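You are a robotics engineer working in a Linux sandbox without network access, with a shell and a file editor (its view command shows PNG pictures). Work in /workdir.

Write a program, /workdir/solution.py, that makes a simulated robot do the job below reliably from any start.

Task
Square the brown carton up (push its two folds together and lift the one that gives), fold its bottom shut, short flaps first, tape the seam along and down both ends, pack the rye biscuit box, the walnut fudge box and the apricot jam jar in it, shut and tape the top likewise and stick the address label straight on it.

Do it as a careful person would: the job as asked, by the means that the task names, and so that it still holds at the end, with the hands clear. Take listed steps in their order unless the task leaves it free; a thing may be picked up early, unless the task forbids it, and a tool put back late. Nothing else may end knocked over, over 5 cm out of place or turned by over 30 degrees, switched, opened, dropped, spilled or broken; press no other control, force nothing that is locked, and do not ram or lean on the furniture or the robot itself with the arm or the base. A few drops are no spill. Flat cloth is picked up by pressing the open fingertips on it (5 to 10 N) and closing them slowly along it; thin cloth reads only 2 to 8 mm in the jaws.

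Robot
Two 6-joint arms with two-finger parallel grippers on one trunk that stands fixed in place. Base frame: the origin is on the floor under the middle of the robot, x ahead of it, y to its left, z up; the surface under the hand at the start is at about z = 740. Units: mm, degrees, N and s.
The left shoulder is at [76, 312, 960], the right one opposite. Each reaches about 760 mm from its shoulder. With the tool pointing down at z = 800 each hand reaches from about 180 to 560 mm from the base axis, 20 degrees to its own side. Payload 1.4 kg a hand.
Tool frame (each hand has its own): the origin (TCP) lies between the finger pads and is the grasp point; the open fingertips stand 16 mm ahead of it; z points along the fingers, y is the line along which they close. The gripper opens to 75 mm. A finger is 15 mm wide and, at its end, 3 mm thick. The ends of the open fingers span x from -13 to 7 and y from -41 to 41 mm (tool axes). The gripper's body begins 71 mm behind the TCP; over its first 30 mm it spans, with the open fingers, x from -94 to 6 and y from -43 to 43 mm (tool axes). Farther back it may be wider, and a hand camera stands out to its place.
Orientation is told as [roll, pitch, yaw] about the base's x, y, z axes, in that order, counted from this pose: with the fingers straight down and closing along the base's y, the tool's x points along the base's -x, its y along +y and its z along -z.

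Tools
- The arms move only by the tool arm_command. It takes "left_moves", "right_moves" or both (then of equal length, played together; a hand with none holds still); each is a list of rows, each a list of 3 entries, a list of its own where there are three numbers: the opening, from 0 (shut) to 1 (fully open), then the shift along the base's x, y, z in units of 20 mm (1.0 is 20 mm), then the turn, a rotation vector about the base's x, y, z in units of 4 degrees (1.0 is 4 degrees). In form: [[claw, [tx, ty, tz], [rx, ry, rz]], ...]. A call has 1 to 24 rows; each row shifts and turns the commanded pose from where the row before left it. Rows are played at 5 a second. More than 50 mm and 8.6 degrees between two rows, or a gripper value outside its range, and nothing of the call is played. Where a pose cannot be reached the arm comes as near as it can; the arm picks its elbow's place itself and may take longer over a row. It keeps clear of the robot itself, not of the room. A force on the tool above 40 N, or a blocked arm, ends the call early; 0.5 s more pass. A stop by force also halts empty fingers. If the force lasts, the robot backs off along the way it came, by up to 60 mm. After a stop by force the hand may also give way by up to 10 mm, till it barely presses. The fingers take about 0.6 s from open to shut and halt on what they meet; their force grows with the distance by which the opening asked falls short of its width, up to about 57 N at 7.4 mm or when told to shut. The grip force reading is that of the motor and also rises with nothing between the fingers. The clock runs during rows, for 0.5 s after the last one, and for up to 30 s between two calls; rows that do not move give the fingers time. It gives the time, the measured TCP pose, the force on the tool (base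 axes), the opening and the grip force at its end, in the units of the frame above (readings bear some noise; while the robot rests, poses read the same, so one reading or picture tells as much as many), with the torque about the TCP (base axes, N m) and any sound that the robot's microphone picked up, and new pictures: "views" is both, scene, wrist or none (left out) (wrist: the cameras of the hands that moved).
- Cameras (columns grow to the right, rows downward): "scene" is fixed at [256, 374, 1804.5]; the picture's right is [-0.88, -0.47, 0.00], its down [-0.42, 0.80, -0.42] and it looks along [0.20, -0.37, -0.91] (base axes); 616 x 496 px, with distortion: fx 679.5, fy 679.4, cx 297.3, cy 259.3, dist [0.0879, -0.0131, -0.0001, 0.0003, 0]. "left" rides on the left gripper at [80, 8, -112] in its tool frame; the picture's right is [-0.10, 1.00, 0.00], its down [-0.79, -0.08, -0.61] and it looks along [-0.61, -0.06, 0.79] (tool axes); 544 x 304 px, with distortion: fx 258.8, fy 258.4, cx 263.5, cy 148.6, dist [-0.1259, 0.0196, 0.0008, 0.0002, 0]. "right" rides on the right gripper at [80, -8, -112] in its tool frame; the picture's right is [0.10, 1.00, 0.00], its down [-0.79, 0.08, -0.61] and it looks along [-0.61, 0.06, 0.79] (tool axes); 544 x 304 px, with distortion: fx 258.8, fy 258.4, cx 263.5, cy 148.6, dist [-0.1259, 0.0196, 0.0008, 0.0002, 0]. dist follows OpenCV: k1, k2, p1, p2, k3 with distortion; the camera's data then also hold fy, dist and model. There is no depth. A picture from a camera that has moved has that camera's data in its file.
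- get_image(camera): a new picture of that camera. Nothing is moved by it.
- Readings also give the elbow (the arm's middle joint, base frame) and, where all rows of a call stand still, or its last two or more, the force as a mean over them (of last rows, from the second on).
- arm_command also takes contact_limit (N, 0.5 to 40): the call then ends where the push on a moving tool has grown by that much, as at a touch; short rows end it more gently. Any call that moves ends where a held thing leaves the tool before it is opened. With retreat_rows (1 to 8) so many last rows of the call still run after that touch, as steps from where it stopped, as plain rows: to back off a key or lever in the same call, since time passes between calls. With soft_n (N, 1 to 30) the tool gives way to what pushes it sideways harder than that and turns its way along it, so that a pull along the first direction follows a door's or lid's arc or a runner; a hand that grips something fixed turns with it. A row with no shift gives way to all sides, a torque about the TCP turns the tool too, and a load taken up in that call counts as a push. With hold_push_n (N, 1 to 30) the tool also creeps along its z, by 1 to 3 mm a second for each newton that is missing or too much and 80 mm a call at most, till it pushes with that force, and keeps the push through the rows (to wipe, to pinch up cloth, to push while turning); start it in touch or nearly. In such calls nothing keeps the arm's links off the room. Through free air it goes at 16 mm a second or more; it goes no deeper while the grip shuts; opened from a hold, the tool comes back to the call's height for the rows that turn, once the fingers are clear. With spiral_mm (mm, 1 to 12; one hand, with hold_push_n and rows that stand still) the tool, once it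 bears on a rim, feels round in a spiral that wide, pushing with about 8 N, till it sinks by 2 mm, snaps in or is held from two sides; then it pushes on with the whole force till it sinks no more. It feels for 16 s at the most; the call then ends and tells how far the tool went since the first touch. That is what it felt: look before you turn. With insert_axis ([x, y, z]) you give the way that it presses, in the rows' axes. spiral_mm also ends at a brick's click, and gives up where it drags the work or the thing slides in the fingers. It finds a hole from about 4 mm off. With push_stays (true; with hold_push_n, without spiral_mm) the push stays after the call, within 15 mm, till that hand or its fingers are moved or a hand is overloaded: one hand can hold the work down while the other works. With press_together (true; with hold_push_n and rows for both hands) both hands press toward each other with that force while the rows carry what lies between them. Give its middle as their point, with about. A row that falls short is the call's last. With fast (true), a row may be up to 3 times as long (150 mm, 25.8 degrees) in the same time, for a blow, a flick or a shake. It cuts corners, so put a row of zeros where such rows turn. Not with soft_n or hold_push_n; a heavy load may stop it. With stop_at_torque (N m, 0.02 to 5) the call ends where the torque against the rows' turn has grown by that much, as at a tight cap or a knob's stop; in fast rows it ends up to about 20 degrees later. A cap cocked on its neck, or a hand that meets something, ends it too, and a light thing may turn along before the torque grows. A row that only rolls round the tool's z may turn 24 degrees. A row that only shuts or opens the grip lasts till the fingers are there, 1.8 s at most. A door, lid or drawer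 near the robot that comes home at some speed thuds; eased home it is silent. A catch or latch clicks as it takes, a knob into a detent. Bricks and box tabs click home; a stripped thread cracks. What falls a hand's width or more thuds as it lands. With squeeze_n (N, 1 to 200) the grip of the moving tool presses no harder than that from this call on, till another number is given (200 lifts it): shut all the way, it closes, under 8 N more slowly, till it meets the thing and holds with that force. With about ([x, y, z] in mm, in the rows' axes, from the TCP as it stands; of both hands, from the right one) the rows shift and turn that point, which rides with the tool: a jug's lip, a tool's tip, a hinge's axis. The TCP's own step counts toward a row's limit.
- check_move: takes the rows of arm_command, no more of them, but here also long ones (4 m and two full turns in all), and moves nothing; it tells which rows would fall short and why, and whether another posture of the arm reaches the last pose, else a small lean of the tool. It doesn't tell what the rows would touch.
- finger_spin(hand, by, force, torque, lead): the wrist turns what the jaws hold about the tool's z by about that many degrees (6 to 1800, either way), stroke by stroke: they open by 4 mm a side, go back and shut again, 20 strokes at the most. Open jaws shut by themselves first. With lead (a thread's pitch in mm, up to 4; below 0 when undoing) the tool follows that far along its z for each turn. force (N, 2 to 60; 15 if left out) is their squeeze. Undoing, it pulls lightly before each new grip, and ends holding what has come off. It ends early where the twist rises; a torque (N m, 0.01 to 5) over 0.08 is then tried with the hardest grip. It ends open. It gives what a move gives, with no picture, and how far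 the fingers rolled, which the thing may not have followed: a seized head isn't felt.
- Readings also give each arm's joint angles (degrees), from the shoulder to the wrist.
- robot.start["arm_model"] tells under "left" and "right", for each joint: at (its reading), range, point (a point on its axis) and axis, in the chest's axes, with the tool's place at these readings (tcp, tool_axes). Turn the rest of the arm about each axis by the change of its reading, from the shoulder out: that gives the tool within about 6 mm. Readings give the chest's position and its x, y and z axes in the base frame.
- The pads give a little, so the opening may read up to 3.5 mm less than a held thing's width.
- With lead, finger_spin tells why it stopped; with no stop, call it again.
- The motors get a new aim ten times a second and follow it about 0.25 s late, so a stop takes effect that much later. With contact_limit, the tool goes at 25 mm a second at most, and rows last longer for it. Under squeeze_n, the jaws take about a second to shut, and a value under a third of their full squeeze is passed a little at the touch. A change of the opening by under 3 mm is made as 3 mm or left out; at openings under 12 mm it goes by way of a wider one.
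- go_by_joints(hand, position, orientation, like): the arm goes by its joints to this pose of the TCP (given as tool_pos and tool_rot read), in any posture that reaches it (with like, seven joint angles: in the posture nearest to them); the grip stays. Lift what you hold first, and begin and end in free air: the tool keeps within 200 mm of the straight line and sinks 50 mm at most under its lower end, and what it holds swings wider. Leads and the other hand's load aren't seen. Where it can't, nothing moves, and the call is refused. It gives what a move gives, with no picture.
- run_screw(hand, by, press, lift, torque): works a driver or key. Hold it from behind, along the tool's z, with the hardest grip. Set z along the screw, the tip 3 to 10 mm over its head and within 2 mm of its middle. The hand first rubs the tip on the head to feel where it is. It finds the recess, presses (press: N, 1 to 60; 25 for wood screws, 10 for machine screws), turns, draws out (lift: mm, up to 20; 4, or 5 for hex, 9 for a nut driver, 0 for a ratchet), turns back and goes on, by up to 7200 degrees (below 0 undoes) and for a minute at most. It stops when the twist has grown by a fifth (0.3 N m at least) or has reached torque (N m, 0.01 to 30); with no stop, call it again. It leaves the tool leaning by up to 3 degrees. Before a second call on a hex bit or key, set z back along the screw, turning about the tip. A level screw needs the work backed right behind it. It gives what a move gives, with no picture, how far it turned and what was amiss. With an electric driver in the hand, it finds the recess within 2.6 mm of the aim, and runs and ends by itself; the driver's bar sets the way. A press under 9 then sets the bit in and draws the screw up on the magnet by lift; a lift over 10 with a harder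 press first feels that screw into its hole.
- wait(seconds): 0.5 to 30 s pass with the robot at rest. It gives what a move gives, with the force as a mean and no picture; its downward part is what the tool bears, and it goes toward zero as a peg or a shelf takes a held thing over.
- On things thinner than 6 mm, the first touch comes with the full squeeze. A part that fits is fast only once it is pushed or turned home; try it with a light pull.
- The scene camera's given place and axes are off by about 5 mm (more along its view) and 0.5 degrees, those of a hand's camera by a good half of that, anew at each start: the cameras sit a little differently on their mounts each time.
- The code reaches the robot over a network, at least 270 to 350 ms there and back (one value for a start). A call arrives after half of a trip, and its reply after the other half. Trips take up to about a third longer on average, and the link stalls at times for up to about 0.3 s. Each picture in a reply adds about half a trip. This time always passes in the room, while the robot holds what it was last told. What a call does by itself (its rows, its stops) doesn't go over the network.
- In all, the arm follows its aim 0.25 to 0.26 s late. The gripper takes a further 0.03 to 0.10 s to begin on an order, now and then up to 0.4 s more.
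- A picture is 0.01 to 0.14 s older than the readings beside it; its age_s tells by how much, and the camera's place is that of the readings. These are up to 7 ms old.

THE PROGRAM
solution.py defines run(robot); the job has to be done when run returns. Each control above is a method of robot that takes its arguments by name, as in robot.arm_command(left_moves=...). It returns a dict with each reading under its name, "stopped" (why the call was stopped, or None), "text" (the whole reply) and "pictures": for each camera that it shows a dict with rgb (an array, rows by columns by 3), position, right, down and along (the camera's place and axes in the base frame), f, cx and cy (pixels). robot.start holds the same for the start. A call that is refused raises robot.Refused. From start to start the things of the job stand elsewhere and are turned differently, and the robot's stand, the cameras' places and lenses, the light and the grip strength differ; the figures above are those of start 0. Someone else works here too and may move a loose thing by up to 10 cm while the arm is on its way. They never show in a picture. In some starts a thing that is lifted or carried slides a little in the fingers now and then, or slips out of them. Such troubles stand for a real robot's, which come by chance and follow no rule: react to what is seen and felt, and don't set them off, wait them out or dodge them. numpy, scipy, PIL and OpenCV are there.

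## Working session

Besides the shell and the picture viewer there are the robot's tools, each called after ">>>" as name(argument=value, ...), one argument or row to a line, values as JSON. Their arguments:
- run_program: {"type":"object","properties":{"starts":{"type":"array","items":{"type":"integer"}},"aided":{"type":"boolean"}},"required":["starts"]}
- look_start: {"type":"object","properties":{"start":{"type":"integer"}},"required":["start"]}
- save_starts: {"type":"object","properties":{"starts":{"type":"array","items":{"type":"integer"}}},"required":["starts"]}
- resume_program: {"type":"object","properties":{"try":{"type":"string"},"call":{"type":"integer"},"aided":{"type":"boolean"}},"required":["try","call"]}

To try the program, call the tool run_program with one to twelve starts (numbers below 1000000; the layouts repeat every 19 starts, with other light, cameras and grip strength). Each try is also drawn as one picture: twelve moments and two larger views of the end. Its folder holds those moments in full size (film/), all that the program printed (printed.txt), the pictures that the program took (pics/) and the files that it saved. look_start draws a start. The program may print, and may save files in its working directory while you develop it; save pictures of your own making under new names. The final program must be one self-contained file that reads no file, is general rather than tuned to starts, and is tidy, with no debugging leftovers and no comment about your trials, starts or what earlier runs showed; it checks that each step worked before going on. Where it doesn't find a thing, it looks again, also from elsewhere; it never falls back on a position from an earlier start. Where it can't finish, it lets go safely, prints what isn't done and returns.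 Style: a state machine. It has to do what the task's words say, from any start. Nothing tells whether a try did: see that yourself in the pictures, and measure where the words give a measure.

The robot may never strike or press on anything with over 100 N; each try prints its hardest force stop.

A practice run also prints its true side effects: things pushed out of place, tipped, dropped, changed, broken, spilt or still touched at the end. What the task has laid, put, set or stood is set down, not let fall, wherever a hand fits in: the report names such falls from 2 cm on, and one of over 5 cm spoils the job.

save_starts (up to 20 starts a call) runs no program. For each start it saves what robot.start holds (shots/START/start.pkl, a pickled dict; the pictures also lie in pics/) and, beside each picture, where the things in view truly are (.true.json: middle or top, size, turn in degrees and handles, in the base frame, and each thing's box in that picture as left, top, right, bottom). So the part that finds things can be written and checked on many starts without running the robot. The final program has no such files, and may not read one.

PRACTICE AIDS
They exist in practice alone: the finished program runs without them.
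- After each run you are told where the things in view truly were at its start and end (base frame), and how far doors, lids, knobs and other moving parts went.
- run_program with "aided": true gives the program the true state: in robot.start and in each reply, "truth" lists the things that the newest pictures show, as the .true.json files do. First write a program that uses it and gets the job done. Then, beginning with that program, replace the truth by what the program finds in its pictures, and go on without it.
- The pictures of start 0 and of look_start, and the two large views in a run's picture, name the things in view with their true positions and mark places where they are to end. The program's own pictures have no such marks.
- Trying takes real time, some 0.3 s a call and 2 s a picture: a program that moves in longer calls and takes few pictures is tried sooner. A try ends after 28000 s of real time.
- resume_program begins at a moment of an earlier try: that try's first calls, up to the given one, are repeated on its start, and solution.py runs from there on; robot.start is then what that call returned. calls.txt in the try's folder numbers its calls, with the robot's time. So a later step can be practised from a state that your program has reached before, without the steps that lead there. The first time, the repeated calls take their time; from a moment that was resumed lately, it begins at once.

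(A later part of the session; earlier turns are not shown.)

```bash
cd /workdir; cat src/d_job.py
```

```text
# ---------------------------------------------------------------- the job

THINGS = ('flat carton', 'feeder', 'gun', RYE, FUDGE, JAR)
UNKNOWN = [block((400, 0, 780), (600, 1400, 80)), block((700, 0, 900), (300, 900, 400))]
# Where a hand's camera looks from and at, counted from the things on its side, and the roll of its wrist.
VIEWS = (((60, 60, 330), (0, 50, 0), 0), ((-130, 110, 300), (20, 0, 0), 80), ((90, -110, 280), (0, 0, 0), -50),
         ((-60, -100, 300), (0, 40, 0), -90), ((30, 90, 260), (-20, -90, 0), 60), ((110, 20, 250), (-20, -20, 0), 0))
# The heights at which the left and the right fingers meet the folds, try by try.
FOLD_HEIGHTS = ((2.8, 8), (2.8, 6.5), (1.8, 9.3), (4, 8), (1.8, 5.5), (4, 9.5))
SCOOP_DIPS = (45, 52, 59, 66)
# The angles through which the near and the far flap go, call by call.
SHORT_FLAPS = (((7, 7), (14, 14)), ((22, 22), (30, 30)), ((40, 35), (50, 40)), ((65, 48), (80, 55), (97, 62)),
               ((97, 75), (97, 90)))
# The roller's place along the seam and over it, the gun's lean, and its push along the seam and upward.
TAPE_START = ((-116, -50, 12, 10), (-116, -25, 12, 6, 2), (-116, 0, 12, 5, 2), (-112, 25, 10, 2, 1),
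              (-95, 28, 8, 2), (-85, 15, 6, 2, -6), (-50, 14, 5, 2, -8), (-15, 14, 5, 2, -8))
TAPE_END = ((20, 14, 15, 1, -7), (55, 14, 30, 1, -7), (85, 14, 45, 1, -6), (104, 14, 55, 0, -3),
            (132, -5, 59), (132, -30, 59), (116, -35, 59, -4), (116, -62, 59, -5))
TAPE_CUT = ((117, -60, 48, -3), (118, -58, 38, -3), (120, -56, 30, -3))


class Job:
    def __init__(self, robot):
        self.arms = Arms(robot)
        self.world = World(self.arms)
        self.state, self.end, self.tries = 'survey', 'bottom', Counter()
        self.scene = View('scene', robot.start['pictures']['scene'], {})
        self.parks, self.leaflet, self.place, self.settled = {}, None, None, False

    def run(self):
        while self.state != 'done':
            self.step()

    def step(self):
        self.state = getattr(self, self.state)()

    # ------------------------------------------------------------ moving and looking

    def travel(self, hand, pose, *but, **options):
        self.arms.travel(hand, pose, self.world.blocks(*but), **options)

    def choose_park(self, hand):
        """A place at the side from which the arm hides little from the scene camera."""
        side = SIDE[hand]
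        rays = np.array([(x, y, TABLE) for x in range(250, 700, 50) for y in range(-450, 451, 50)]) - self.scene.eye
        parks = [Pose(vec(x, y * side, 955), rot(Z, yaw * side) @ DOWN, 1)
                 for x, y, yaw in ((270, 520, 45), (200, 560, 60), (110, 580, 80), (20, 580, 98))]
        return min(parks, key=lambda park: (self.scene.cast(rays, arm_blocks(hand, park, 10))[0] >= 0).sum())

    def park(self, *hands):
        for hand in hands:
            if norm(self.arms.goal(hand).p - self.parks[hand].p) > 30:
                self.travel(hand, self.parks[hand])

    def viewpoint(self, hand, eye, target, wrist=0, grip=1):
        """A free pose that shows the target from about there, with the wrist rolled about as asked."""
        best, blocks = (-np.inf, None), self.world.blocks()
        for share in (0, .2, .4, .7):
            poses = [looking(hand, eye + (vec(380, 260 * SIDE[hand], 1050) - eye) * share, target, roll)
                     for roll in range(0, 360, 15)]
            q, spare = map(np.array, zip(*(solve(hand, pose.p, pose.R) for pose in poses)))
            free = (spare > 3) & (self.arms.clearance(hand, q, grip, blocks).min(1) > 25)
            score = np.where(free, -np.abs(q[:, 5] - wrist) - 75 * share, -np.inf)
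            if score.max() > best[0]:
                best = (score.max(), poses[score.argmax()]._replace(grip=grip))
        return best[1]

    def view_from(self, hand, eye, target, wrist=0):
        pose = self.viewpoint(hand, eye, target, wrist)
        if pose is not None:
            self.travel(hand, pose)
        return self.world.shoot(hand)

    def look(self, name, spread, views):
        """Finds a thing again that has shifted by about the spread; tells whether its edges show there."""
        world = self.world
        before = world[name]
        world.loosen(name, spread)
        found, count = np.sum([world.observe(view, [name])[name] for view in views], 0)
        if found > .3 * count:
            return True
        world.put(name, before, spread)
        for first in views:
            if world.locate(first, name, spread):
                found, count = np.sum([world.observe(view, [name])[name] for view in views], 0)
                if found > .3 * count:
                    return True
                world.put(name, before, spread)
        return False

    def shows(self, name, rival, views):
        """What share of a thing's edges is found in the views, with its rival taken to be absent."""
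        things = self.world.things
        self.world.forget(rival)
        found, count = np.sum([self.world.observe(view, [name], trial=True)[name] for view in views], 0)
        self.world.things = things
        return found / max(count, 1)

    def shots(self, *cameras):
        return [self.world.shoot(camera) for camera in cameras]

    def look_at_goods(self, names):
        """Looks for these goods again, with the left hand from above and with the scene camera."""
        middle = vec(*np.mean([self.world[name][:2] for name in names], 0), TABLE + 20)
        for eye in ((-70, 40, 270), (40, -60, 300), (-110, 120, 250)):
            views = [self.view_from('left', middle + eye, middle), self.world.shoot('scene')]
            names = [name for name in names if not self.look(name, (12, 12, 8), views)]
            if not names:
                return
        raise Trouble(f'the {names[0]} is not to be seen')

    def table_edge(self):
        return self.leaflet[0] - 375

    def rim(self):
        return Rim(self.end, *self.world[self.end][:4])

    # ------------------------------------------------------------ survey

    def search_view(self, view):
        world = self.world
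        known = list(world.things)
        if known:
            world.observe(view, known)
        for name in THINGS:
            if name not in known:
                world.locate(view, name, (20, 20, 8))
        world.aim(view)
        if self.leaflet is None:
            self.leaflet = next(iter(search(view, 'leaflet')), None)
        world.fixed = UNKNOWN[1:] if self.leaflet is None else standing(LEAFLET)(*self.leaflet)

    def survey(self):
        """Finds the things, and the errors of the joints and cameras from how the views disagree."""
        world = self.world
        self.parks = {hand: self.choose_park(hand) for hand in HANDS}
        world.fixed = UNKNOWN
        self.park(*HANDS)
        world.fixed = []
        self.search_view(world.shoot('scene'))
        for hand, away in (('left', vec(0, 170, 0)), ('right', vec(50, -320, 0))):
            middle = vec(*(world['flat carton'][:2] if 'flat carton' in world.things else (400, 80)), TABLE) + away
            mirror, fixed = vec(1, SIDE[hand], 1), world.fixed
            world.fixed = fixed + UNKNOWN[:1]
            views = [self.view_from(hand, middle + mirror * eye, middle + mirror * aim, wrist)
                     for eye, aim, wrist in VIEWS]
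            self.park(hand)
            world.fixed = fixed
            world.measure_fingertips(hand, views)
            for view in views:
                self.search_view(view)
        if self.leaflet is None:
            self.search_view(self.view_from('right', vec(330, -80, 1080), vec(650, 30, 820)))
            self.park('right')
        missing = [name for name in THINGS if name not in world.things] + ['leaflet'] * (self.leaflet is None)
        if missing:
            raise Trouble('not found: ' + ', '.join(missing))
        self.arms.offsets = {hand: world[hand] for hand in HANDS}
        return 'make_room'

    # ------------------------------------------------------------ squaring up and standing up

    def stance(self, steps, alongs=(-10, -25, -38, 5, 20, 35), pitches=(0, 10, 20, 30, 40, -10, -20), leans=(30,)):
        """The most room that the hands can have, where along the folds that is, and how they tilt for it."""
        blocks = self.world.blocks('flat carton', 'lying carton')

        def best_tilt(along, hand):
            return max((room([{hand: step[hand]} for step in steps(along, (tilt, tilt)) if hand in step], blocks, enough=16)
                        - abs(tilt[0]) / 10 + (tilt[1] - 30) * .8, tilt) for tilt in product(pitches, leans))

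        plans = []
        for along in alongs:
            spare, tilts = zip(*(best_tilt(along, hand) for hand in HANDS))
            plans.append((min(spare) - abs(along + 5) / 12, along, tilts))
        return max(plans)

    def squeezing_stance(self, place, **options):
        def steps(*stance):
            sleeve = Sleeve(*place, *stance)
            return [sleeve.beside(7, (3, 4)), sleeve.squeezed(9, 28, (3, 8)), sleeve.squeezed(90, 4, (3, 8))]

        return self.stance(steps, **options)

    def roomier_place(self, place):
        """Where the flat carton can be drawn to have more room beside its folds, and how much it has there."""
        blocks = self.world.blocks('flat carton')
        outline = np.array([(u, v, 10) for u in np.linspace(-101, 251, 17) for v in np.linspace(-128, 128, 13)])

        def clear(x, y, yaw):
            points = vec(x, y, TABLE) + outline @ rot(Z, yaw).T
            folds = x + min(cos(yaw) * u for u in (-101, 251))
            return min(distances(points, blocks).min(), points[:, 0].min() - 150, folds - self.table_edge() - 50)

        def merit(goal):
            if min(clear(*at) for at in np.linspace(place, goal, 5)) < min(clear(*place) - 2, 6):
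                return -np.inf
            spare = self.squeezing_stance(goal, alongs=(-35, 30), pitches=(0, 25))[0]
            near_flap = goal[0] + 100 * cos(goal[2]) + 145 * sin(goal[2])
            return min(spare, 10, near_flap - 175) - norm((goal - place) / (25, 25, 10))

        best = (merit(place), tuple(place))
        for spread, count in ((1, 200), (.4, 60), (.2, 30)):
            goals = best[1] + self.arms.random.normal(size=(count, 3)) * (50, 35, 14) * spread
            best = max([best] + [(merit(goal), tuple(goal)) for goal in goals])
        return vec(*best[1]), self.squeezing_stance(best[1])[0]

    def make_room(self):
        """Draws the flat carton to where both hands fit beside its folds."""
        arms, world = self.arms, self.world
        place = world['flat carton']
        if self.tries['drawn', 'flat'] >= 3 or self.squeezing_stance(place)[0] > 2:
            return 'square'
        self.tries['drawn', 'flat'] += 1
        goal, spare = self.roomier_place(place)
        if spare < 0 and not self.tries['pushed aside']:
            return 'push_aside'
        if norm(goal - place) < 8:
            return 'square'
        stance = self.stance(lambda *stance: [Sleeve(*at, *stance).pressing(0) for at in (place, goal)])[1:]
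        way = [Sleeve(*at, *stance) for at in np.linspace(place, goal, 5)]
        for hand, pose in way[0].pressing(30).items():
            self.travel(hand, pose)
        arms.together([way[0].pressing(0), way[0].pressing(0, 12)], step=6)
        drag = .5 * at_most(way[-1].origin - way[0].origin, 1)
        arms.together([sleeve.pressing(0, 12, drag) for sleeve in way], step=8, swing=3)
        arms.together([way[-1].pressing(0, 8), way[-1].pressing(0), way[-1].pressing(90)], step=12)
        world.put('flat carton', goal, 1)
        if not self.look('flat carton', (15, 15, 5), self.shots('scene', *HANDS)):
            raise Trouble('the flat carton is not to be seen')
        return 'make_room'

    def push_aside(self):
        """Pushes the one of the goods that is nearest to the left fold farther off."""
        arms, world = self.arms, self.world
        self.tries['pushed aside'] += 1
        place = world['flat carton']
        fold = Sleeve(*place).origin - heading(place[2]) * 101
        name = min(GOODS, key=lambda name: distances(fold[None], MODELS[name](*world[name]))[0])
        along = np.clip((world[name][:2] - fold[:2]) @ heading(place[2] + 90)[:2], -70, 70)
        sleeve = Sleeve(*place, along, ((0, 4), (0, 0)))
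        self.travel('left', sleeve.finger('left', -90, 70))
        arms.move(left=sleeve.finger('left', -90, 17), step=15, learn=.8)
        arms.move(left=[sleeve.finger('left', u, z) for u, z in ((-115, 12), (-195, 12), (-175, 14), (-170, 90))], step=8)
        world.put(name, world[name] - sleeve.u * 50, 1)
        self.look_at_goods(GOODS)
        return 'make_room'

    def feel_table(self, sleeve):
        """Sets the fingertips on the table beside the folds, and learns its height from that."""
        arms = self.arms
        for hand, pose in sleeve.beside(9, (-14, -14)).items():
            for _ in range(3):
                touched = arms.move(**{hand: pose}, step=1.3, contact_limit=7)
                arms.shift(hand, arms.goal(hand).R[:, 2] * 3, step=1.5, rest=2)
                if not touched or arms.force(hand)[2] > 4:
                    break
            if touched:
                self.world.touch_table(hand)
            arms.shift(hand, Z * 8)
        self.world.settle()
        self.settled = True

    def fold_gives(self, sleeve, heights):
        """Pushes the folds together and lifts the right one; they come nearer if it gives."""
        arms, low = self.arms, (2.5, 4)

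        def misses(poses):
            return {hand: poses[hand].aim - arms.pose(hand).p for hand in HANDS}

        def span_after(*steps):
            arms.together([sleeve.squeezed(*step, heights) for step in steps], step=7, swing=3)
            return norm(np.subtract(*(pose.p + pose.R @ vec(-3, 0, 16) for pose in map(arms.pose, HANDS))))

        arms.together([sleeve.beside(8, low)], step=6, learn=1)
        arms.together([sleeve.beside(-3, low), sleeve.squeezed(2, 5, low)], step=3)
        sleeve.felt = {hand: -miss @ sleeve.u for hand, miss in misses(sleeve.squeezed(2, 5, low)).items()}
        gives = False
        if max(map(abs, sleeve.felt.values())) < 14 and sleeve.felt['left'] - sleeve.felt['right'] < 16:
            for _ in range(4):
                arms.together([sleeve.beside(7, heights), sleeve.beside(0, heights)], step=3.5, learn=.8)
                if all(abs(miss[2]) < .6 and abs(miss @ sleeve.u) < 1.5
                       for miss in misses(sleeve.beside(0, heights)).values()):
                    break
            if span_after((2, 6)) > 340:
                flat = span_after((3, 16))
                span_after((8, 21), (9, 24))
                gives = span_after((9, 29)) > flat - 25 and 6 < flat - span_after((14, 22), (22, 18), (32, 16)) < 45
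        if not gives:
            arms.together([sleeve.squeezed(2, 0, heights), sleeve.beside(7, (5, 10)), sleeve.beside(12, (30, 30))], step=8)
        return gives

    def square(self):
        """Pushes the folds together and lifts the right one, which gives."""
        arms, world = self.arms, self.world
        before = world['flat carton']
        spare, *stance = self.squeezing_stance(before, leans=(30, 24))
        if spare < -8 and self.tries['drawn', 'flat'] < 3:
            return 'make_room'
        for hand, pose in Sleeve(*before, *stance).beside(9, (40, 40)).items():
            self.travel(hand, pose)
        if not self.look('flat carton', (3, 3, 1), self.shots('scene', *HANDS)):
            raise Trouble('the flat carton is not to be seen')
        if norm(world['flat carton'] - before) > 10:
            return 'square'
        sleeve = Sleeve(*world['flat carton'], *stance)
        arms.together([sleeve.beside(9, (14, 16))], step=15, learn=.8)
        if not self.settled:
            self.feel_table(sleeve)
        place = world['flat carton']
        sleeve = Sleeve(*place, *stance)
        heights = FOLD_HEIGHTS[self.tries['squeezed'] % len(FOLD_HEIGHTS)]
        self.tries['squeezed'] += 1
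        if not self.fold_gives(sleeve, heights):
            world.loosen('flat carton', (5, 5, 2))
            if self.tries['squeezed'] >= 2 * len(FOLD_HEIGHTS):
                raise Trouble('the carton stayed flat')
            return 'square'
        arms.together([sleeve.squeezed(angle, np.interp(angle, (40, 90), (15, 4)), heights)
                       for angle in range(40, 91, 10)], step=7)
        arms.together([sleeve.squeezed(angle, 0, heights) for angle in range(90, 29, -10)], step=12)
        arms.move(right=[sleeve.finger('right', 250, 85), sleeve.finger('right', 245, 135)], step=15)
        world.put('lying carton', (*place, 40, 0), (4, 4, 2, 10, 1))
        world.loosen('flat carton', (6, 6, 3))
        views = self.shots('scene', *HANDS)
        if self.shows('lying carton', 'flat carton', views) < self.shows('flat carton', 'lying carton', views):
            world.forget('lying carton')
            raise Trouble('the carton stayed flat')
        world.forget('flat carton')
        self.look('lying carton', (1, 1, 1, 1, 1), views)
        return 'overbend'

    def overbend(self):
        """Bends the walls over beyond upright so that they stay up, first sliding the carton off the goods."""
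        arms, world = self.arms, self.world
        place, start = world['lying carton'][:3], world['lying carton'][3]
        blocks = world.blocks('lying carton') + [PLATFORM]

        def plan(shift):
            def steps(*stance):
                sleeve = Sleeve(*place, *stance)
                return [sleeve.opened(start, 0), sleeve.opened(90, shift), {'right': sleeve.astride(135, shift, 8)}]

            clear = min(distances(scatter(lying_carton(*(place + heading(place[2]) * by), angle, 0)), blocks).min()
                        for by, angle in ((shift / 3, 55), (shift * 2 / 3, 72), (shift, 90), (shift, 135)))
            spare, *stance = self.stance(steps, (-30, 0, 30), (0, 15, 30, -15), (30, 18))
            hinge = upper_hinge(*(place + heading(place[2]) * shift), 79)
            scoop = max(room([{'right': pose} for pose in scooping(hinge, place[2] + 90, dip)], blocks) for dip in SCOOP_DIPS)
            return min(spare, clear - 6, scoop + 5) - abs(shift - np.clip(place[1] + 60, 0, 150)) / 25, shift, stance

        _, shift, stance = max(map(plan, range(0, 151, 30)))
        sleeve = Sleeve(*place, *stance)
        arms.move(left=sleeve.finger('left', -110, 10), right=sleeve.astride(start, 0, -30, 12), step=15, learn=.8)
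        arms.move(right=sleeve.astride(start, 0, 0, 12), step=8)
        arms.together([sleeve.opened(angle, shift * ramp(angle, start, 90)) for angle in np.linspace(start, 90, 9)], step=8)
        arms.move(right=[sleeve.astride(100, shift), sleeve.astride(100, shift, 8)], step=6)
        place = place + sleeve.u * shift
        world.put('lying carton', (*place, 100, 0), 1)
        arms.move(left=[sleeve.finger('left', shift - 145, 28), sleeve.finger('left', shift - 175, 90)], step=15)
        self.park('left')
        arms.move(right=[sleeve.astride(angle, shift, 8) for angle in range(100, 136, 5)], step=8)
        arms.move(right=[sleeve.astride(angle, shift, np.interp(angle, (90, 135), (-7, 2)))
                         for angle in range(135, 69, -5)] + [sleeve.astride(70, shift, -60)], step=9)
        world.put('lying carton', (*place, 79, 0), 1)
        return 'stand_up'

    def work_steps(self, rim):
        """The poses at which folding and taping that end come nearest to limits: without the gun, and with it."""
        folding = [rim.spreading(40, 64, 4), {'left': rim.on_near(0, 25), 'right': rim.on_far(0, 22)},
                   {'left': rim.on_near(97), 'right': rim.on_far(90)}, {'left': rim.pinch_left(-8, .6, 50)},
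                   {'left': rim.pinch_left(70), 'right': rim.on_right(-12, 25)},
                   {'left': rim.on_left(90, force=(0, 0, -20)), 'right': rim.on_right(45, effort=1)}]
        taping = [{'left': rim.holding(2, 18), 'right': rim.taping(-140, -50, 12)}]
        taping += [{'left': rim.holding_aside(3, 14), 'right': rim.taping(*step)}
                   for step in TAPE_END[2::2] + TAPE_END[-1:] + TAPE_CUT[-1:]]
        return folding, taping

    def choose_place(self, end):
        """Where on the table the carton leaves the arms the most room with that end up."""
        blocks = self.world.blocks('lying carton', 'bottom', 'top')

        def spare(place):
            rim = Rim(end, *place)
            feet = np.array([rim.at(s, o, 760 - RIM[end]) for s in (-105, -50, 0, 50, 105) for o in (-80, 0, 80)])
            least = min(distances(feet, blocks).min() - 6, rim.at(60, -45, 0)[0] - self.table_edge())
            if least > -5:
                folding, taping = self.work_steps(rim)
                least = min(least, room(taping, blocks, gun_balls()))
                least = min(least, room(folding, blocks) + 5)
            return least - norm((vec(*place) - (430, 25, 149)) / (20, 20, 2))

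        place = max(product((400, 425, 450), (-10, 20, 50), (144, 150, 156)), key=spare)
        for by in ((12, 15, 3), (6, 8, 1.5)):
            place = max([place] + [place + sign * step for step in np.diag(by) for sign in (1, -1)], key=spare)
        return vec(*place)

    def stand_up(self):
        """Takes the carton by its upper bottom flap and stands it on its top flaps."""
        arms, world = self.arms, self.world
        x, y, yaw, _, _ = world['lying carton']
        middle = vec(x, y, 820)
        views = [self.view_from('right', middle + rot(Z, yaw + 90) @ vec(-190, -130, 220), middle)]
        if not self.look('lying carton', (10, 10, 4, 8, 3), self.shots('scene') + views):
            raise Trouble('the carton is not to be seen')
        x, y, yaw, angle, _ = world['lying carton']
        azimuth = yaw + 90
        hinge = upper_hinge(x, y, yaw, angle)
        blocks = world.blocks('lying carton')
        self.place = self.choose_place('bottom')
        rim = Rim('bottom', *self.place)
        dip = max(SCOOP_DIPS, key=lambda dip: room(
            [{'right': pose} for pose in scooping(hinge, azimuth, dip)], blocks, enough=10) - dip / 10)
        last = max((78, 70, 62, 54), key=lambda last: min(slack('right', rim.tipped(95, last)), 6) + last / 20)
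        way = scooping(hinge, azimuth, dip)
        self.travel('right', way[0])
        arms.move(right=way[1:], step=10)
        arms.move(right=[way[-1]._replace(grip=grip) for grip in (.5, .25, 0, 0, 0)])
        if not 1 < arms.gap('right') < 8:
            raise Trouble('the flap is not in the fingers')
        lifted = flap_pinch(hinge + heading(azimuth) * 10 + Z * 25, azimuth, dip)
        arms.move(right=[lifted, rim.tipped(55, last, 12)], step=15, swing=4, learn=.7)
        world.forget('lying carton')
        arms.move(right=[rim.tipped(tilt, last, lift) for tilt, lift in (
            (55, 4), (65, 3), (75, 2), (85, -1), (90, -7))], step=8, learn=0)
        arms.jaws('right', .6)
        arms.shift('right', -arms.goal('right').R[:, 2] * 55, step=15)
        world.put('bottom', (*self.place, angle - 90, 0, 0, (90 - last) * .4 - 4, 0), 1)
        return 'place_carton'

    def view_carton(self, spread):
        """Looks at the upright carton from the scene camera and with both hands."""
        rim = self.rim()
        target = rim.at(0, 0, -10)
        views = [self.view_from('right', rim.at(-40, -260, 170), target),
                 self.view_from('left', rim.at(230, 170, 170), target)]
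        if not self.look(self.end, spread, self.shots('scene') + views):
            raise Trouble('the carton is not to be seen')

    def place_carton(self):
        """Draws the carton by its left flap to the place that was chosen."""
        arms, world = self.arms, self.world
        self.view_carton((14, 14, 5, 4, 3, 3, 8, 3))
        state = world[self.end]
        off = state[:3] - self.place
        if norm(off[:2]) < 10 and abs(off[2]) < 2.5 or self.tries['drawn', self.end] >= 3:
            return 'spread'
        self.tries['drawn', self.end] += 1
        rim, goal = self.rim(), Rim(self.end, *self.place, state[3])
        self.travel('left', rim.pinch_left(state[6], .6, 55, dip=40))
        arms.move(left=rim.pinch_left(state[6], .6, lower=0, dip=40), step=10, learn=.7)
        arms.move(left=rim.pinch_left(state[6], 0, lower=0, dip=40), rest=3)
        arms.move(left=goal.pinch_left(0, lower=0, dip=40), step=8, swing=2.5, learn=1)
        arms.move(left=goal.pinch_left(0, lower=0, dip=40))
        arms.jaws('left', .5)
        arms.move(left=goal.pinch_left(0, .5, 55, dip=40), step=15)
        world.put(self.end, (*self.place, *state[3:6], min(state[6], 3), state[7]), 1)
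        return 'place_carton'

    # ------------------------------------------------------------ folding

    def set_flaps(self, *angles):
        self.world.put(self.end, (*self.world[self.end][:4], *angles), 1)

    def spread(self):
        """Bends the long flaps outward, so that the short ones pass between them."""
        arms, rim = self.arms, self.rim()
        near, far, left, right = self.world[self.end][4:]
        out = -12 - FLAP * sin(max(left, right, 0))
        for hand, pose in rim.spreading(out, 125).items():
            self.travel(hand, pose)
        arms.together([rim.spreading(out, 78)], step=12, learn=.7)
        arms.together([rim.spreading(*step) for step in ((0, 75), (20, 72, 3.5), (40, 64, 4), (-5, 75), (-5, 125))], step=8)
        self.set_flaps(near, far, -8, -8)
        return 'fold_short'

    def fold_short(self):
        """Folds both short flaps in at once, and leaves the right hand's fingers on them."""
        arms, rim = self.arms, self.rim()
        self.view_carton((6, 6, 3, 2, 3, 3, 5, 5))
        rim = self.rim()
        near, far, left, right = self.world[self.end][4:]
        self.travel('left', rim.on_near(0, 30))
        self.travel('right', rim.on_far(0, 22))
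        arms.move(left=rim.on_near(0), right=rim.on_far(0), step=6, learn=.6)
        for pairs in SHORT_FLAPS:
            arms.together([{'left': rim.on_near(a), 'right': rim.on_far(b)} for a, b in pairs], step=8, learn=.6)
        arms.move(left=rim.on_near(95, reach=40), right=rim.fork(-6, 10, (0, 0, -6)), step=6, learn=.6)
        arms.trim = {hand: np.zeros(3) for hand in HANDS}
        arms.move(left=rim.on_near(90, 25, 15, 0), right=rim.fork(-8, 0, (0, 0, -14)), step=8)
        self.set_flaps(95, 95, left, right)
        return 'fold_long'

    def fold_long(self):
        """Folds the left flap over the short ones and then the right one; the left hand stays on both."""
        arms, rim = self.arms, self.rim()
        left, right = self.world[self.end][6:]
        arms.move(left=[Pose(rim.at(150, 40, 70), None, .6), rim.pinch_left(left, .6, 55)], step=20, learn=.6)
        arms.move(left=rim.pinch_left(left, .6, lower=0), step=10, learn=.6)
        arms.move(left=[Pose(None, None, grip) for grip in (.3, 0, 0, 0)])
        if not 1 < arms.gap('left') < 8:
            raise Trouble('the left flap is not in the fingers')
        for angles in ((0, 10, 20), (30, 40, 46)):
            arms.move(left=[rim.pinch_left(angle) for angle in angles], step=8, swing=4, learn=.6)
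        arms.move(right=[rim.fork(40), Pose(rim.at(0, -70, 115), rim.from_right(55)),
                         Pose(rim.at(25, -150, 110), rim.on_right(60).R, 0), rim.on_right(-12, 25)], step=20)
        arms.move(left=[rim.pinch_left(angle) for angle in (55, 62, 70, 70, 55, 40)], step=8, swing=4)
        arms.jaws('left', .3)
        arms.move(left=rim.pinch_left(40, .3, 40), step=20)
        arms.trim['left'] = np.zeros(3)
        over = rim.on_left(35, 25)
        arms.move(left=[Pose(rim.at(130, 60, 90), over.R, 0), Pose(over.p + rim.way(30, 0, 15))], step=20)
        self.set_flaps(40, 40, 32, right)
        if not self.look(self.end, (6, 6, 3, 3, 10, 10, 8, 3), self.shots('scene', *HANDS)):
            raise Trouble('the carton is not to be seen')
        rim = self.rim()
        arms.move(left=rim.on_left(35, 25), right=rim.on_right(-10, 15), step=12, learn=.6)
        arms.move(left=rim.on_left(38), right=rim.on_right(-8), step=6, learn=.6)
        for angles in ((50, 60), (75, 90)):
            arms.move(left=[rim.on_left(angle, effort=.7) for angle in angles],
                      right=rim.on_right(0, force=(0, 2, 0)), step=8, learn=.6)
        arms.trim['left'] = np.zeros(3)
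        arms.move(left=rim.on_left(90, force=(0, 0, -20)), step=6)
        for angles in ((0, 12), (25, 40), (55, 70), (88,)):
            arms.move(left=rim.on_left(90, force=(0, -3 * cos(angles[-1]), -20)))
            arms.move(right=[rim.on_right(angle, effort=np.interp(angle, (50, 90), (1, .5))) for angle in angles],
                      step=8, learn=.6)
        arms.trim['right'] = np.zeros(3)
        arms.move(right=rim.on_right(90, force=(0, 0, -6)), step=6)
        arms.move(left=[rim.on_left(80), rim.holding(14, 0, 8, .4), rim.holding(12)], step=8)
        arms.move(left=rim.holding(2, 18), step=6)
        arms.shift('right', rim.way(0, -40, 90))
        self.world.put(self.end, (*self.world[self.end][:3], rim.skew / 2, 90, 90, 88, 88), 1)
        return 'fetch_gun'

    def fetch_gun(self):
        views = [self.view_from('right', self.rim().at(-120, -200, 170), self.rim().middle), self.world.shoot('scene')]
        self.look(self.end, (6, 6, 3, 4, 1, 1, 6, 6), views)
        return 'done'
```

```bash
cd /workdir; cat src/b_eyes.py
```

```text
# ---------------------------------------------------------------- the cameras

# How much a pixel looks like each stuff, from its lightness, red over blue and purple over green,
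# all as logarithms and counted from the table's.
STUFFS = {
    'card': lambda l, r, p: (ramp(r, .14, .28) * ramp(r, 1.25, 1) * ramp(p, -.42, -.26) * ramp(p, .45, .25)
                             * ramp(l, -2.4, -1.9)),
    'blue': lambda l, r, p: ramp(r, -.13, -.3) * ramp(l, -1.9, -1.5),
    'yellow': lambda l, r, p: ramp(r, .3, .55) * ramp(p, -.2, -.36),
    'gold': lambda l, r, p: ramp(r, .12, .3) * ramp(p, .1, -.05),
    'roll': lambda l, r, p: ramp(r, .45, .7) * ramp(p, .55, .3),
    'red': lambda l, r, p: ramp(r, .25, .45) * ramp(p, .25, .45),
    'dark': lambda l, r, p: ramp(l, -.35, -.6) * ramp(r, .12, 0),
    'white': lambda l, r, p: ramp(l, -.35, 0) * ramp(r, .22, .1),
}
EDGES = [(k, np.roll([0, i, j], k)) for k in range(3) for i in (1, -1) for j in (1, -1)]
FINGERTIPS = np.array([[7, 38.8, 16], [7, -38.8, 16]])
PLAN_STEP, PLAN_CORNER, PLAN_SHAPE = 4, vec(100, -760), (200, 380)


class View:
    """A picture, its camera, and the arms' readings when it was taken."""

    def __init__(self, camera, picture, readings, white=None):
        self.camera, self.readings = camera, readings
        self.told = Pose(vec(*picture['position']), np.column_stack([picture[k] for k in ('right', 'down', 'along')]))
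        self.eye, self.R = self.told[:2]
        self.K = np.array([[picture['f'], 0, picture['cx']],
                           [0, picture.get('fy', picture['f']), picture['cy']], [0, 0, 1.]])
        self.dist = vec(*picture.get('dist', [0] * 5))
        self.rgb = np.asarray(picture['rgb'])
        self.hands, self.hidden, self.maps = readings, [], {}
        self.smooth = cv2.GaussianBlur(self.rgb.astype(np.float32), (0, 0), .8) + 6
        red, green, blue = np.moveaxis(np.log(self.smooth), -1, 0)
        colour = np.stack([np.log(self.smooth.mean(2)), red - blue, red + blue - 2 * green], -1)
        self.white = self.table_colour(colour) if white is None else white
        self.colour = (colour - self.white).astype(np.float32)

    def table_colour(self, colour):
        grid = np.mgrid[200:700:8, -600:600:8].reshape(2, -1).T
        uv = self.project(np.column_stack([grid, np.full(len(grid), TABLE)]))
        uv = uv[self.inside(uv)].astype(int)
        seen = colour[uv[:, 1], uv[:, 0]] if len(uv) > 300 else colour.reshape(-1, 3)
        light = seen[seen[:, 0] > np.percentile(seen[:, 0], 90) - .6]
        if (light[:, 0] < 5.52).mean() > .1:
            light = light[light[:, 0] < 5.52]
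        return np.median(light[light[:, 1] < np.percentile(light[:, 1], 12) + .2], 0)

    def inside(self, uv, border=1):
        return ((uv > border) & (uv < vec(*self.rgb.shape[1::-1]) - 1 - border)).all(-1)

    def project(self, points):
        local = (points - self.eye) @ self.R
        x, y = np.moveaxis(local[..., :2] / np.maximum(local[..., 2:], 1e-3), -1, 0)
        k1, k2, p1, p2, k3 = self.dist
        r = np.minimum(x * x + y * y, 3)
        bent = np.stack([x * k + 2 * p1 * x * y + p2 * (r + 2 * x * x),
                         y * k + 2 * p2 * x * y + p1 * (r + 2 * y * y)], -1)
        return np.where((r < 3)[..., None], bent * np.diag(self.K)[:2] + self.K[:2, 2], -1e4)

    def rays(self, uv):
        flat = cv2.undistortPointsIter(uv.reshape(-1, 1, 2), self.K, self.dist, None, None, (3, 20, 1e-7))
        rays = np.column_stack([flat.reshape(-1, 2), np.ones(len(flat))]) @ self.R.T
        return rays / norm(rays)[:, None]

    def like(self, stuff):
        if stuff not in self.maps:
            self.maps[stuff] = STUFFS[stuff](*np.moveaxis(self.colour, -1, 0)).astype(np.float32)
        return self.maps[stuff]

    @staticmethod
    def sample(image, uv):
        uv = uv.astype(np.float32)
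        return cv2.remap(image, uv[..., 0], uv[..., 1], cv2.INTER_LINEAR, borderMode=cv2.BORDER_REPLICATE)

    def uncovered(self, blocks):
        """1 where the picture shows none of the blocks."""
        mask = np.ones(self.rgb.shape[:2], np.uint8)
        signs = np.array([(i, j, k) for i in (1, -1) for j in (1, -1) for k in (1, -1)])
        for b in blocks:
            local = (b.mid + (signs * b.half) @ b.axes.T - self.eye) @ self.R
            if local[:, 2].max() > 15:
                uv = local[:, :2] / np.maximum(local[:, 2:], 15) * np.diag(self.K)[:2] + self.K[:2, 2]
                cv2.fillConvexPoly(mask, cv2.convexHull(uv.astype(np.int32)), 0)
        return mask.astype(np.float32)

    def plan(self, image, height, covers=()):
        """The image as seen from straight above at that height, and where it is valid."""
        grid = np.moveaxis(np.indices(PLAN_SHAPE), 0, -1) * PLAN_STEP + PLAN_CORNER
        uv = self.project(np.dstack([grid, np.full(PLAN_SHAPE, height)]))
        valid = self.inside(uv) * self.sample(self.uncovered(self.hidden + list(covers)), uv)
        return self.sample(image, uv), valid.astype(np.float32)

    def cast(self, rays, blocks):
        """The first block that each ray meets (-1 for none), how far off it is and its normal there."""
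        mid, axes, half = stacked(blocks)
        origin = np.einsum('bi,bij->bj', self.eye - mid, axes)
        way = (rays @ axes.transpose(1, 0, 2).reshape(3, -1)).reshape(len(rays), -1, 3)
        way = np.where(np.abs(way) < 1e-9, 1e-9, way)
        near, far = -origin / way - half / np.abs(way), -origin / way + half / np.abs(way)
        depth = near.max(2)
        depth = np.where((depth < far.min(2)) & (depth > 0), depth, 1e9)
        first, each = depth.argmin(1), np.arange(len(rays))
        normal = axes[first, :, near[each, first].argmax(1)]
        return np.where(depth[each, first] < 1e9, first, -1), depth[each, first], normal

    def outline(self, blocks):
        """Samples on the edges that show: their block, place on it, outward normal and the stuff behind."""
        samples = []
        for i, b in enumerate(blocks):
            scale = self.K[0, 0] / max(norm(b.mid - self.eye), 60)
            for k, middle in EDGES if b.stuff in STUFFS else ():
                count = min(int(2 * b.half[k] * scale / 7 + .5), 24)
                samples += [(i, k, *(middle + np.eye(3)[k] * ((2 * j + 1) / count - 1))) for j in range(count)]
        samples = np.array(samples).reshape(-1, 5)
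        owner, along, place = samples[:, 0].astype(int), samples[:, 1].astype(int), samples[:, 2:]
        points = points_on(blocks, owner, place)
        uv, depth = self.project(points), norm(points - self.eye)
        tangent = self.project(points + stacked(blocks)[1][owner, :, along]) - uv
        keep = self.inside(uv, 3) & (norm(tangent) * depth / self.K[0, 0] > .3)
        owner, place, uv, depth, tangent = (a[keep] for a in (owner, place, uv, depth, tangent))
        if not len(owner):
            return owner, place, uv, owner
        normal = tangent[:, ::-1] * (1, -1) / norm(tangent)[:, None]
        everything = blocks + self.hidden
        (a, depth_a, face_a), (b, depth_b, face_b) = (
            self.cast(self.rays(uv + s * .25 * normal), everything) for s in (-1, 1))
        flip = depth_b < depth_a
        normal[flip] *= -1
        a, b = np.where(flip, b, a), np.where(flip, a, b)
        stuffs = np.array([each.stuff for each in everything] + [''])
        mine = ((a == owner) | (b == owner)) & (np.abs(np.minimum(depth_a, depth_b) - depth) < 4)
        shows = (np.abs(depth_a - depth_b) > 3) | (np.abs((face_a * face_b).sum(1)) < .8) | (stuffs[a] != stuffs[b])
        keep = mine & shows & (stuffs[a] == stuffs[owner])
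        return owner[keep], place[keep], normal[keep], stuffs[b][keep]

    def evidence(self, uv, normal, inner, outer, reach):
        """For each sample and half pixel along its normal: how much an edge of its kind shows there."""
        steps = np.arange(-reach - 3, reach + 3.1, .5)[None, :, None]
        tangent = normal[:, ::-1] * (1, -1)
        lines = [uv[:, None] + steps * normal[:, None] + k * tangent[:, None] for k in (-2, 0, 2)]

        def read(image):
            return sum(self.sample(image, line) for line in lines) / 3

        rgb = read(self.smooth)
        change = rgb[:, 8:-4] - rgb[:, 4:-8]
        red, green, blue = np.moveaxis(2 * change / (rgb[:, 8:-4] + rgb[:, 4:-8]), -1, 0)
        slope = np.sqrt((red + green + blue) ** 2 / 9 + 1.5 * (red - blue) ** 2 + .7 * (red + blue - 2 * green) ** 2)
        steep = norm(change)
        peak = ramp(steep / (cv2.dilate(steep, np.ones((1, 7), np.uint8)) + 1e-6), .75, 1)
        edge = peak * slope ** 2 / (slope ** 2 + .11 ** 2)
        for stuff in set(inner):
            like = read(self.like(stuff))
            within, beyond = np.maximum(like[:, 1:-11], like[:, 3:-9]), like[:, 12:]
            fits = np.where((outer == stuff)[:, None], .6 * np.maximum(beyond, .4), 1 - .8 * beyond)
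            edge = np.where((inner == stuff)[:, None], edge * within * fits, edge)
        return edge * self.inside(lines[1][:, 6:-6], 2)


def points_on(blocks, owner, place):
    mid, axes, half = stacked(blocks)
    return mid[owner] + np.einsum('nij,nj->ni', axes[owner], place * half[owner])


def fit_edges(view, model, mean, cov, random):
    """Fits the edges of model(x) to the picture, from many starts and from coarse to fine.

    Gives x, its covariance, and for each edge sample its block and whether it was found.
    """
    root, size = np.linalg.cholesky(cov), len(mean)
    best = np.zeros(size)
    for stage in range(3):
        x = mean + root @ best
        blocks = model(x)
        owner, place, normal, outer = view.outline(blocks)
        if not len(owner):
            return mean, cov, owner, owner > 0
        uv = view.project(points_on(blocks, owner, place))
        nudged = [view.project(points_on(model(x + .01 * column), owner, place)) for column in root.T]
        slopes = np.clip(np.column_stack([((near - uv) * normal).sum(1) * 100 for near in nudged]), -99, 99)
        spread = np.percentile(norm(slopes), 80)
        reach = int(np.clip(spread * .6 / stage, 5, 14) if stage else np.clip(2.5 * spread, 6, 60))
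        edge = view.evidence(uv, normal, np.array([b.stuff for b in blocks])[owner], outer, reach)
        steps, each = np.arange(-reach, reach + .1, .5), np.arange(len(owner))
        tries = best + np.vstack([np.zeros(size), random.normal(size=(40, size)) * (.2 / stage if stage else 1)])

        def under(table, shifts):
            column = np.clip(np.rint((shifts + reach) * 2).astype(int), 0, len(steps) - 1)
            return table[each, column] * (np.abs(shifts) <= reach)

        for blur in [s for s in (9, 6, 4, 4, 2.5, 2.5, 1.6, 1.6, 1, 1, 1) if s <= reach / 2.5]:
            mass, moment = (gaussian_filter1d(e, 2 * blur, mode='constant') * blur * 2.1 for e in (edge, edge * steps))
            shifts = (tries - best) @ slopes.T
            near = under(mass, shifts)
            weight = near / (near + .3) / (2.5 * max(blur / 2, 1)) ** 2
            information = (slopes.T * weight[:, None]) @ slopes + np.eye(size)
            pull = (weight * (under(moment / (mass + 1e-6), shifts) - shifts)) @ slopes - tries
            tries = tries + np.linalg.solve(information, pull[..., None])[..., 0]
        near = under(mass, (tries - best) @ slopes.T)
        winner = np.argmax(np.log(np.minimum(near, 1) + .3).sum(1) / 3 - (tries ** 2).sum(1) / 2)
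        best = tries[winner]
    return mean + root @ best, root @ np.linalg.inv(information[winner]) @ root.T, owner, near[winner] > .3


def looking(hand, eye, target, roll):
    """The tool pose that puts the hand's camera at eye and shows the target just past the fingertips."""
    side = SIDE[hand]
    camera = frame(vec(-.43, -.04 * side, .93), x=vec(-.1 * side, 1, 0))
    along = unit(target - eye)
    R = rot(along, roll) @ frame(along, x=np.cross(along, Z + .01 * X)) @ camera.T
    return Pose(eye - R @ vec(80, 8 * side, -112), R)


# ---------------------------------------------------------------- what is in the room

LONG, WIDE, FLAP = 101., 77., 75.  # from the carton's middle to its hinges; the flaps' length
RIM = {'bottom': 922., 'top': 848.}  # height of the long hinges with that end up
GOODS = {'rye biscuit box': (115, 55, 40), 'walnut fudge box': (105, 52, 36), 'apricot jam jar': (54, 54, 50)}
RYE, FUDGE, JAR = GOODS
ROLLER = vec(141.5, -50.5, 0)  # from the middle of the gun
GUN = drum((38, 8, 2), 54, 49, 'roll') + [block((-83, -17, 0), (138, 21, 28), 'red')]
LABEL = vec(0, -30, 75)  # from the foot of the feeder
LEAFLET = [block((0, 76, 128), (430, 20, 305), 'white', rot(X, -27)), block((0, 115, 30), (430, 160, 60), 'white')]


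def standing(blocks):
    return lambda x, y, yaw: moved(blocks, vec(x, y, TABLE), rot(Z, yaw))


def carton(skew, upper, lower):
    """Walls and flaps about the carton's middle, in the axes: near end, left side, up.

    The flaps come in the order near, far, left, right; None leaves them out.
    """
    across = vec(sin(skew), cos(skew), 0)
    blocks = []
    walls = ((X * LONG, across * WIDE, 4), (-X * LONG, across * WIDE, 4),
             (across * WIDE, X * LONG, 0), (-across * WIDE, X * LONG, 0))
    for i, (mid, half, lower_by) in enumerate(walls):
        out = np.cross(unit(half), Z)
        out *= np.sign(out @ mid)
        height = 53 - lower_by
        blocks.append(sheet(mid - half - Z * height, 2 * half, Z * 2 * height))
        for up, angles in ((Z, upper), (-Z, lower)):
            if angles is not None:
                along = half - unit(half) * 2
                blocks.append(sheet(mid - along + up * height, 2 * along,
                                    FLAP * (up * cos(angles[i]) - out * sin(angles[i]))))
    return blocks


def flat_carton():
    blocks = []
    for mid, height, tilt, length, width in ((0, 1.8, 0, 202, 106), (175, 4.3, 2, 152, 98),
                                             (-24.5, 8, 2, 152, 98), (149, 10.8, 0, 202, 106)):
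        for size in ((length, width, 3.5), (length - 6, width + 2 * FLAP + 1.5, 3.5)):
            blocks.append(block((mid, 0, height), size, 'card', rot(Y, -tilt)))
    return blocks


def seam_axes(seam):
    return np.column_stack([heading(seam), heading(seam - 90), Z])


def lying_carton(x, y, yaw, angle, flap):
    axes = np.column_stack([heading(yaw + 180), Z, heading(yaw - 90)])
    middle = vec(x, y, TABLE + 1) + axes @ vec(-cos(angle), sin(angle), 0) * WIDE
    return moved(carton(angle - 90, (0, 0, flap, 0), (0, 0, 0, 0)), middle, axes)


def upright_carton(end):
    legs = (0, 0, 0, 0) if end == 'bottom' else None
    return lambda x, y, seam, skew, *flaps: moved(
        carton(skew, flaps, legs), vec(x, y, RIM[end] - 53), seam_axes(seam))


MODELS = {
    'flat carton': standing(flat_carton()),
    'lying carton': lying_carton,
    'bottom': upright_carton('bottom'),
    'top': upright_carton('top'),
    RYE: standing([block((0, 0, 19.7), (113.5, 53.5, 39.4), 'blue')]),
    FUDGE: standing([block((0, 0, 17.7), (103.5, 50.5, 35.4), 'yellow')]),
    JAR: standing(drum((0, 0, 44.5), 25.5, 10, 'gold') + drum((0, 0, 19), 24.5, 38, 'other')),
    'feeder': standing([block((0, 4, 37), (119, 109, 74), 'dark'), block(LABEL, (70, 105, .4), 'white')]),
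    'gun': standing(moved(GUN, Z * 29, np.eye(3))),
}
# For the search from above: the least score, the turns to try, and patches
# (stuff, height, middle, size, weight of the rim round it).
PATTERNS = {
    'flat carton': (.5, range(-140, -39, 5), [('card', 10, (75, 0), (350, 256), 1)]),
    'leaflet': (.52, range(-126, -53, 3), [('card', 42, (102, 21), (88, 58), 1), ('card', 46, (-98, 24), (84, 58), 1),
                                           ('card', 130, (-45, 66), (80, 56), .5)]),
    'feeder': (.38, range(-140, -39, 10), [('dark', 65, (0, 4), (120, 110), .5), ('white', 75, (0, -20), (64, 80), 1)]),
    'gun': (.38, range(-60, 91, 6), [('roll', 45, (38, 8), (96, 96), .5), ('red', 56, (38, 8), (52, 52), .5),
                                     ('red', 35, (-83, -17), (139, 24), .5)]),
    RYE: (.36, range(-180, 0, 10), [('blue', 30, (30, 0), (58, 60), .3), ('blue', 30, (-30, 0), (58, 60), .3),
                                    ('white', 40, (0, 0), (90, 36), .3)]),
    FUDGE: (.3, range(-180, 0, 10), [('yellow', 28, (27, 0), (54, 57), .3), ('yellow', 28, (-27, 0), (54, 57), .3),
                                     ('white', 36, (0, 0), (82, 34), .3)]),
    JAR: (.45, [0], [('gold', 48, (0, 0), (46, 46), 1.5), ('yellow', 48, (0, 0), (42, 42), 1.5)]),
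}



def search(view, name, covers=()):
    """The places at which the picture looks most like that thing, best first."""
    least, yaws, patches = PATTERNS[name]
    plans = [view.plan(view.like(stuff), TABLE + height, covers) for stuff, height, *_ in patches]
    half = int(max(norm(np.abs(mid) + vec(*size) / 2) for *_, mid, size, _ in patches) / PLAN_STEP) + 8
    grid = np.moveaxis(np.mgrid[-half:half + 1, -half:half + 1], 0, -1) * PLAN_STEP
    scores = []
    for yaw in yaws:
        score = 1
        for (like, valid), (*_, mid, size, rim_weight) in zip(plans, patches):
            out = (np.abs(grid @ rot(Z, yaw)[:2, :2] - mid) - vec(*size) / 2).max(-1)
            within, rim = out < 0, (out > 5) & (out < 20)
            kernel = within / within.sum() - rim_weight * rim / rim.sum()
            match = cv2.filter2D(like * valid, -1, kernel.astype(np.float32), borderType=cv2.BORDER_CONSTANT)
            score = score * np.maximum(match, 0) ** (1 / len(patches))
        scores.append(score)
    best, which = np.max(scores, 0), np.argmax(scores, 0)
    places = []
    for _ in range(3):
        i, j = np.unravel_index(best.argmax(), best.shape)
        if best[i, j] > least:
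            places.append(vec(*(PLAN_CORNER + vec(i, j) * PLAN_STEP), yaws[which[i, j]]))
        cv2.circle(best, (int(j), int(i)), 14, 0, -1)
    return places


def search_outline(view, model, state, covers):
    """The state, shifted and turned to where the model's outline covers the most card."""
    height = np.mean([b.mid[2] for b in model(*state)])
    like, valid = view.plan(view.like('card'), height, covers)
    here = np.rint((state[:2] - PLAN_CORNER) / PLAN_STEP).astype(int)
    best = (0, state)
    for by in range(-32, 33, 8):
        turned = state + by * np.eye(len(state))[2]
        within = 1 - view.plan(view.uncovered(model(*turned)), height)[0]
        within = cv2.getRectSubPix(within, (161, 161), (float(here[1]), float(here[0])))
        kernel = within - .5 * cv2.dilate(within, np.ones((11, 11)))
        match = cv2.filter2D((2 * like - 1) * valid, -1, kernel, borderType=cv2.BORDER_CONSTANT)
        match = cv2.getRectSubPix(match, (65, 65), (float(here[1]), float(here[0]))) * (1 - abs(by) / 800)
        if match.max() > best[0]:
            turned[:2] += (vec(*np.unravel_index(match.argmax(), match.shape)) - 32) * PLAN_STEP
            best = (match.max(), turned)
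    return best[1]


class World:
    """One Gaussian belief about the errors of the cameras and joints and about where the things are."""

    def __init__(self, arms):
        self.arms = arms
        self.random = np.random.default_rng(0)
        self.mean, self.cov, self.slots = np.zeros(0), np.zeros((0, 0)), {}
        self.things, self.fixed, self.whites = [], [], {}
        self.put('scene', np.zeros(6), (5, 5, 8, .5, .5, .5))
        for hand in HANDS:
            self.put(hand, (0, .6, -.7, 1.2, 0, 0), (1, .35, .5, 1, 1.6, 3.5))
            self.put(hand + ' camera', np.zeros(6), (2.5, 2.5, 4, .3, .3, .3))

    def __getitem__(self, name):
        return self.mean[self.slots[name]]

    def spread(self, name):
        return np.sqrt(np.diag(self.cov)[self.slots[name]])

    def put(self, name, value, spread):
        if name not in self.slots:
            self.slots[name] = np.arange(len(value)) + len(self.mean)
            self.mean, self.cov = np.pad(self.mean, (0, len(value))), np.pad(self.cov, (0, len(value)))
        slot = self.slots[name]
        self.mean[slot] = value
        self.cov[slot, :] = self.cov[:, slot] = 0
        self.cov[slot, slot] = np.square(spread)
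        if name in MODELS and name not in self.things:
            self.things.append(name)

    def loosen(self, name, spread):
        slot = self.slots[name]
        self.cov[slot, slot] += np.square(spread)

    def forget(self, *names):
        self.things = [name for name in self.things if name not in names]

    def blocks(self, *but):
        return self.fixed + [b for name in self.things if name not in but for b in MODELS[name](*self[name])]

    def shoot(self, camera):
        picture = self.arms.robot.get_image(camera=camera)['pictures'][camera]
        return View(camera, picture, {hand: self.arms.reading(hand) for hand in HANDS})

    def aim(self, view):
        """Sets the view's camera right; gives how its shift and turn depend on the belief."""
        camera, slopes = view.camera, np.zeros((6, len(self.mean)))
        view.hands = {hand: offset_pose(hand, reading, self[hand])._replace(grip=reading.grip)
                      for hand, reading in view.readings.items()}
        view.hidden = [b for hand in HANDS if hand != camera for b in arm_blocks(hand, view.hands[hand], 14)]
        view.eye, view.R = view.told[:2]
        mount = camera
        if camera in HANDS:
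            mount, read, true = camera + ' camera', view.readings[camera], view.hands[camera]
            change = true.R @ read.R.T
            view.eye, view.R = true.p + change @ (view.eye - read.p), change @ view.R
            view.hidden += arm_blocks(camera, true, 6)[:11]
            points, axes = (part[0] for part in chain(camera, solve(camera, true.p, true.R)[0])[2:])
            slopes[:, self.slots[camera]] = np.vstack([np.radians(np.cross(axes, view.eye - points)).T, axes.T])
        slopes[:, self.slots[mount]] = np.kron(np.eye(2), view.R)
        view.eye, view.R = view.eye + view.R @ self[mount][:3], view.R @ turn(self[mount][3:])
        return slopes

    def update(self, slopes, cov, change, cov_after):
        gain = self.cov @ slopes.T @ np.linalg.inv(cov)
        self.mean = self.mean + gain @ change
        self.cov = self.cov - gain @ (cov - cov_after) @ gain.T

    def observe(self, view, names, trial=False, model=None):
        """Refines the belief by the things' edges; gives for each how many were found, and of how many."""
        slopes = np.vstack([self.aim(view)] + [np.eye(len(self.mean))[self.slots[name]] for name in names])
        view.hidden += self.blocks(*names)
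        mean = np.concatenate([np.zeros(6)] + [self[name] for name in names])
        play = (.5, .02) if view.camera == 'scene' else (.8, .25)
        cov = slopes @ self.cov @ slopes.T + np.diag(np.r_[np.repeat(play, 3) ** 2, np.full(len(mean) - 6, 1e-6)])
        cuts = np.cumsum([6] + [len(self.slots[name]) for name in names])

        def parts(x):
            return [(model or MODELS[name])(*x[a:b]) for name, a, b in zip(names, cuts, cuts[1:])]

        def seen(x):
            back = turn(-x[3:6])
            return moved(sum(parts(x), []), view.eye - back @ (view.eye + x[:3]), back)

        x, cov_after, owner, found = fit_edges(view, seen, mean, cov, self.random)
        if not trial:
            self.update(slopes, cov, x - mean, cov_after)
        whose = np.repeat(np.arange(len(names)), [len(part) for part in parts(x)])[owner]
        return {name: (int(found[whose == i].sum()), int((whose == i).sum())) for i, name in enumerate(names)}

    def locate(self, view, name, spread=(10, 10, 6)):
        """Looks for a thing where it was and wherever it seems to be; tells whether it was found."""
        self.aim(view)
        known = name in self.things
        before = (self.mean.copy(), self.cov.copy())
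        places = [self[name]] if known else []
        if name in PATTERNS:
            places += search(view, name, self.blocks(name))
        else:
            places.append(search_outline(view, MODELS[name], self[name], self.blocks(name)))
        best = (4, None)
        for place in places:
            self.put(name, place, spread)
            found, count = self.observe(view, [name], trial=True)[name]
            if found > .3 * count and found > best[0] * 1.1:
                best = (found, place)
        if best[1] is not None:
            self.put(name, best[1], spread)
            self.observe(view, [name])
        elif known:
            self.mean, self.cov = before
        else:
            self.forget(name)
        return best[1] is not None

    def touch_table(self, hand):
        """Refines the belief by the fact that the hand's lowest fingertip is on the table."""
        reading = self.arms.reading(hand)
        q = solve(hand, reading.p, reading.R)[0] + self[hand]
        p, R, points, axes = (part[0] for part in chain(hand, q))
        tip = p + R @ tip_corner(R, -Z, reading.grip)
        slopes = np.zeros((1, len(self.mean)))
        slopes[0, self.slots[hand]] = np.radians(np.cross(axes, tip - points)[:, 2])
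        self.update(slopes, slopes @ self.cov @ slopes.T + .6, vec(TABLE - tip[2]), np.zeros((1, 1)))

    def measure_fingertips(self, hand, views):
        """Finds how the camera sits on the hand from where the open fingertips show."""
        view, slot = views[0], self.slots[hand + ' camera']
        lightest = np.max([v.colour[..., 0] for v in views], 0)
        for tip in FINGERTIPS:
            slopes = self.aim(view)
            slopes[:, self.slots[hand]] = 0
            point = view.hands[hand].p + view.hands[hand].R @ tip
            uv = view.project(point)
            u, v = np.rint(uv).astype(int) - 16
            window = np.exp(lightest[v:v + 32, u:u + 32])
            low, high = np.percentile(window, (3, 70))
            dark = window < (low + high) / 2
            rows = np.nonzero(dark.sum(1) >= 2)[0]
            if high < 1.6 * low or not 0 < rows[0] < 28:
                continue
            shown = vec(u + np.nonzero(dark[rows[0] + 1])[0].mean(), v + rows[0])
            motions = np.vstack([-np.eye(3), -np.radians(np.cross(np.eye(3), point - view.eye))])
            slopes = (view.project(point + motions) - uv).T @ slopes
            cov = slopes @ self.cov @ slopes.T + .7 * np.eye(2)
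            self.update(slopes, cov, shown - uv, np.zeros((2, 2)))

    def settle(self):
        """Hands the joints' offsets to the arms, and takes the cameras as known from now on."""
        for name in ['scene', *HANDS, *(hand + ' camera' for hand in HANDS)]:
            self.put(name, self[name], 1e-3)
        self.arms.offsets = {hand: self[hand] for hand in HANDS}
```

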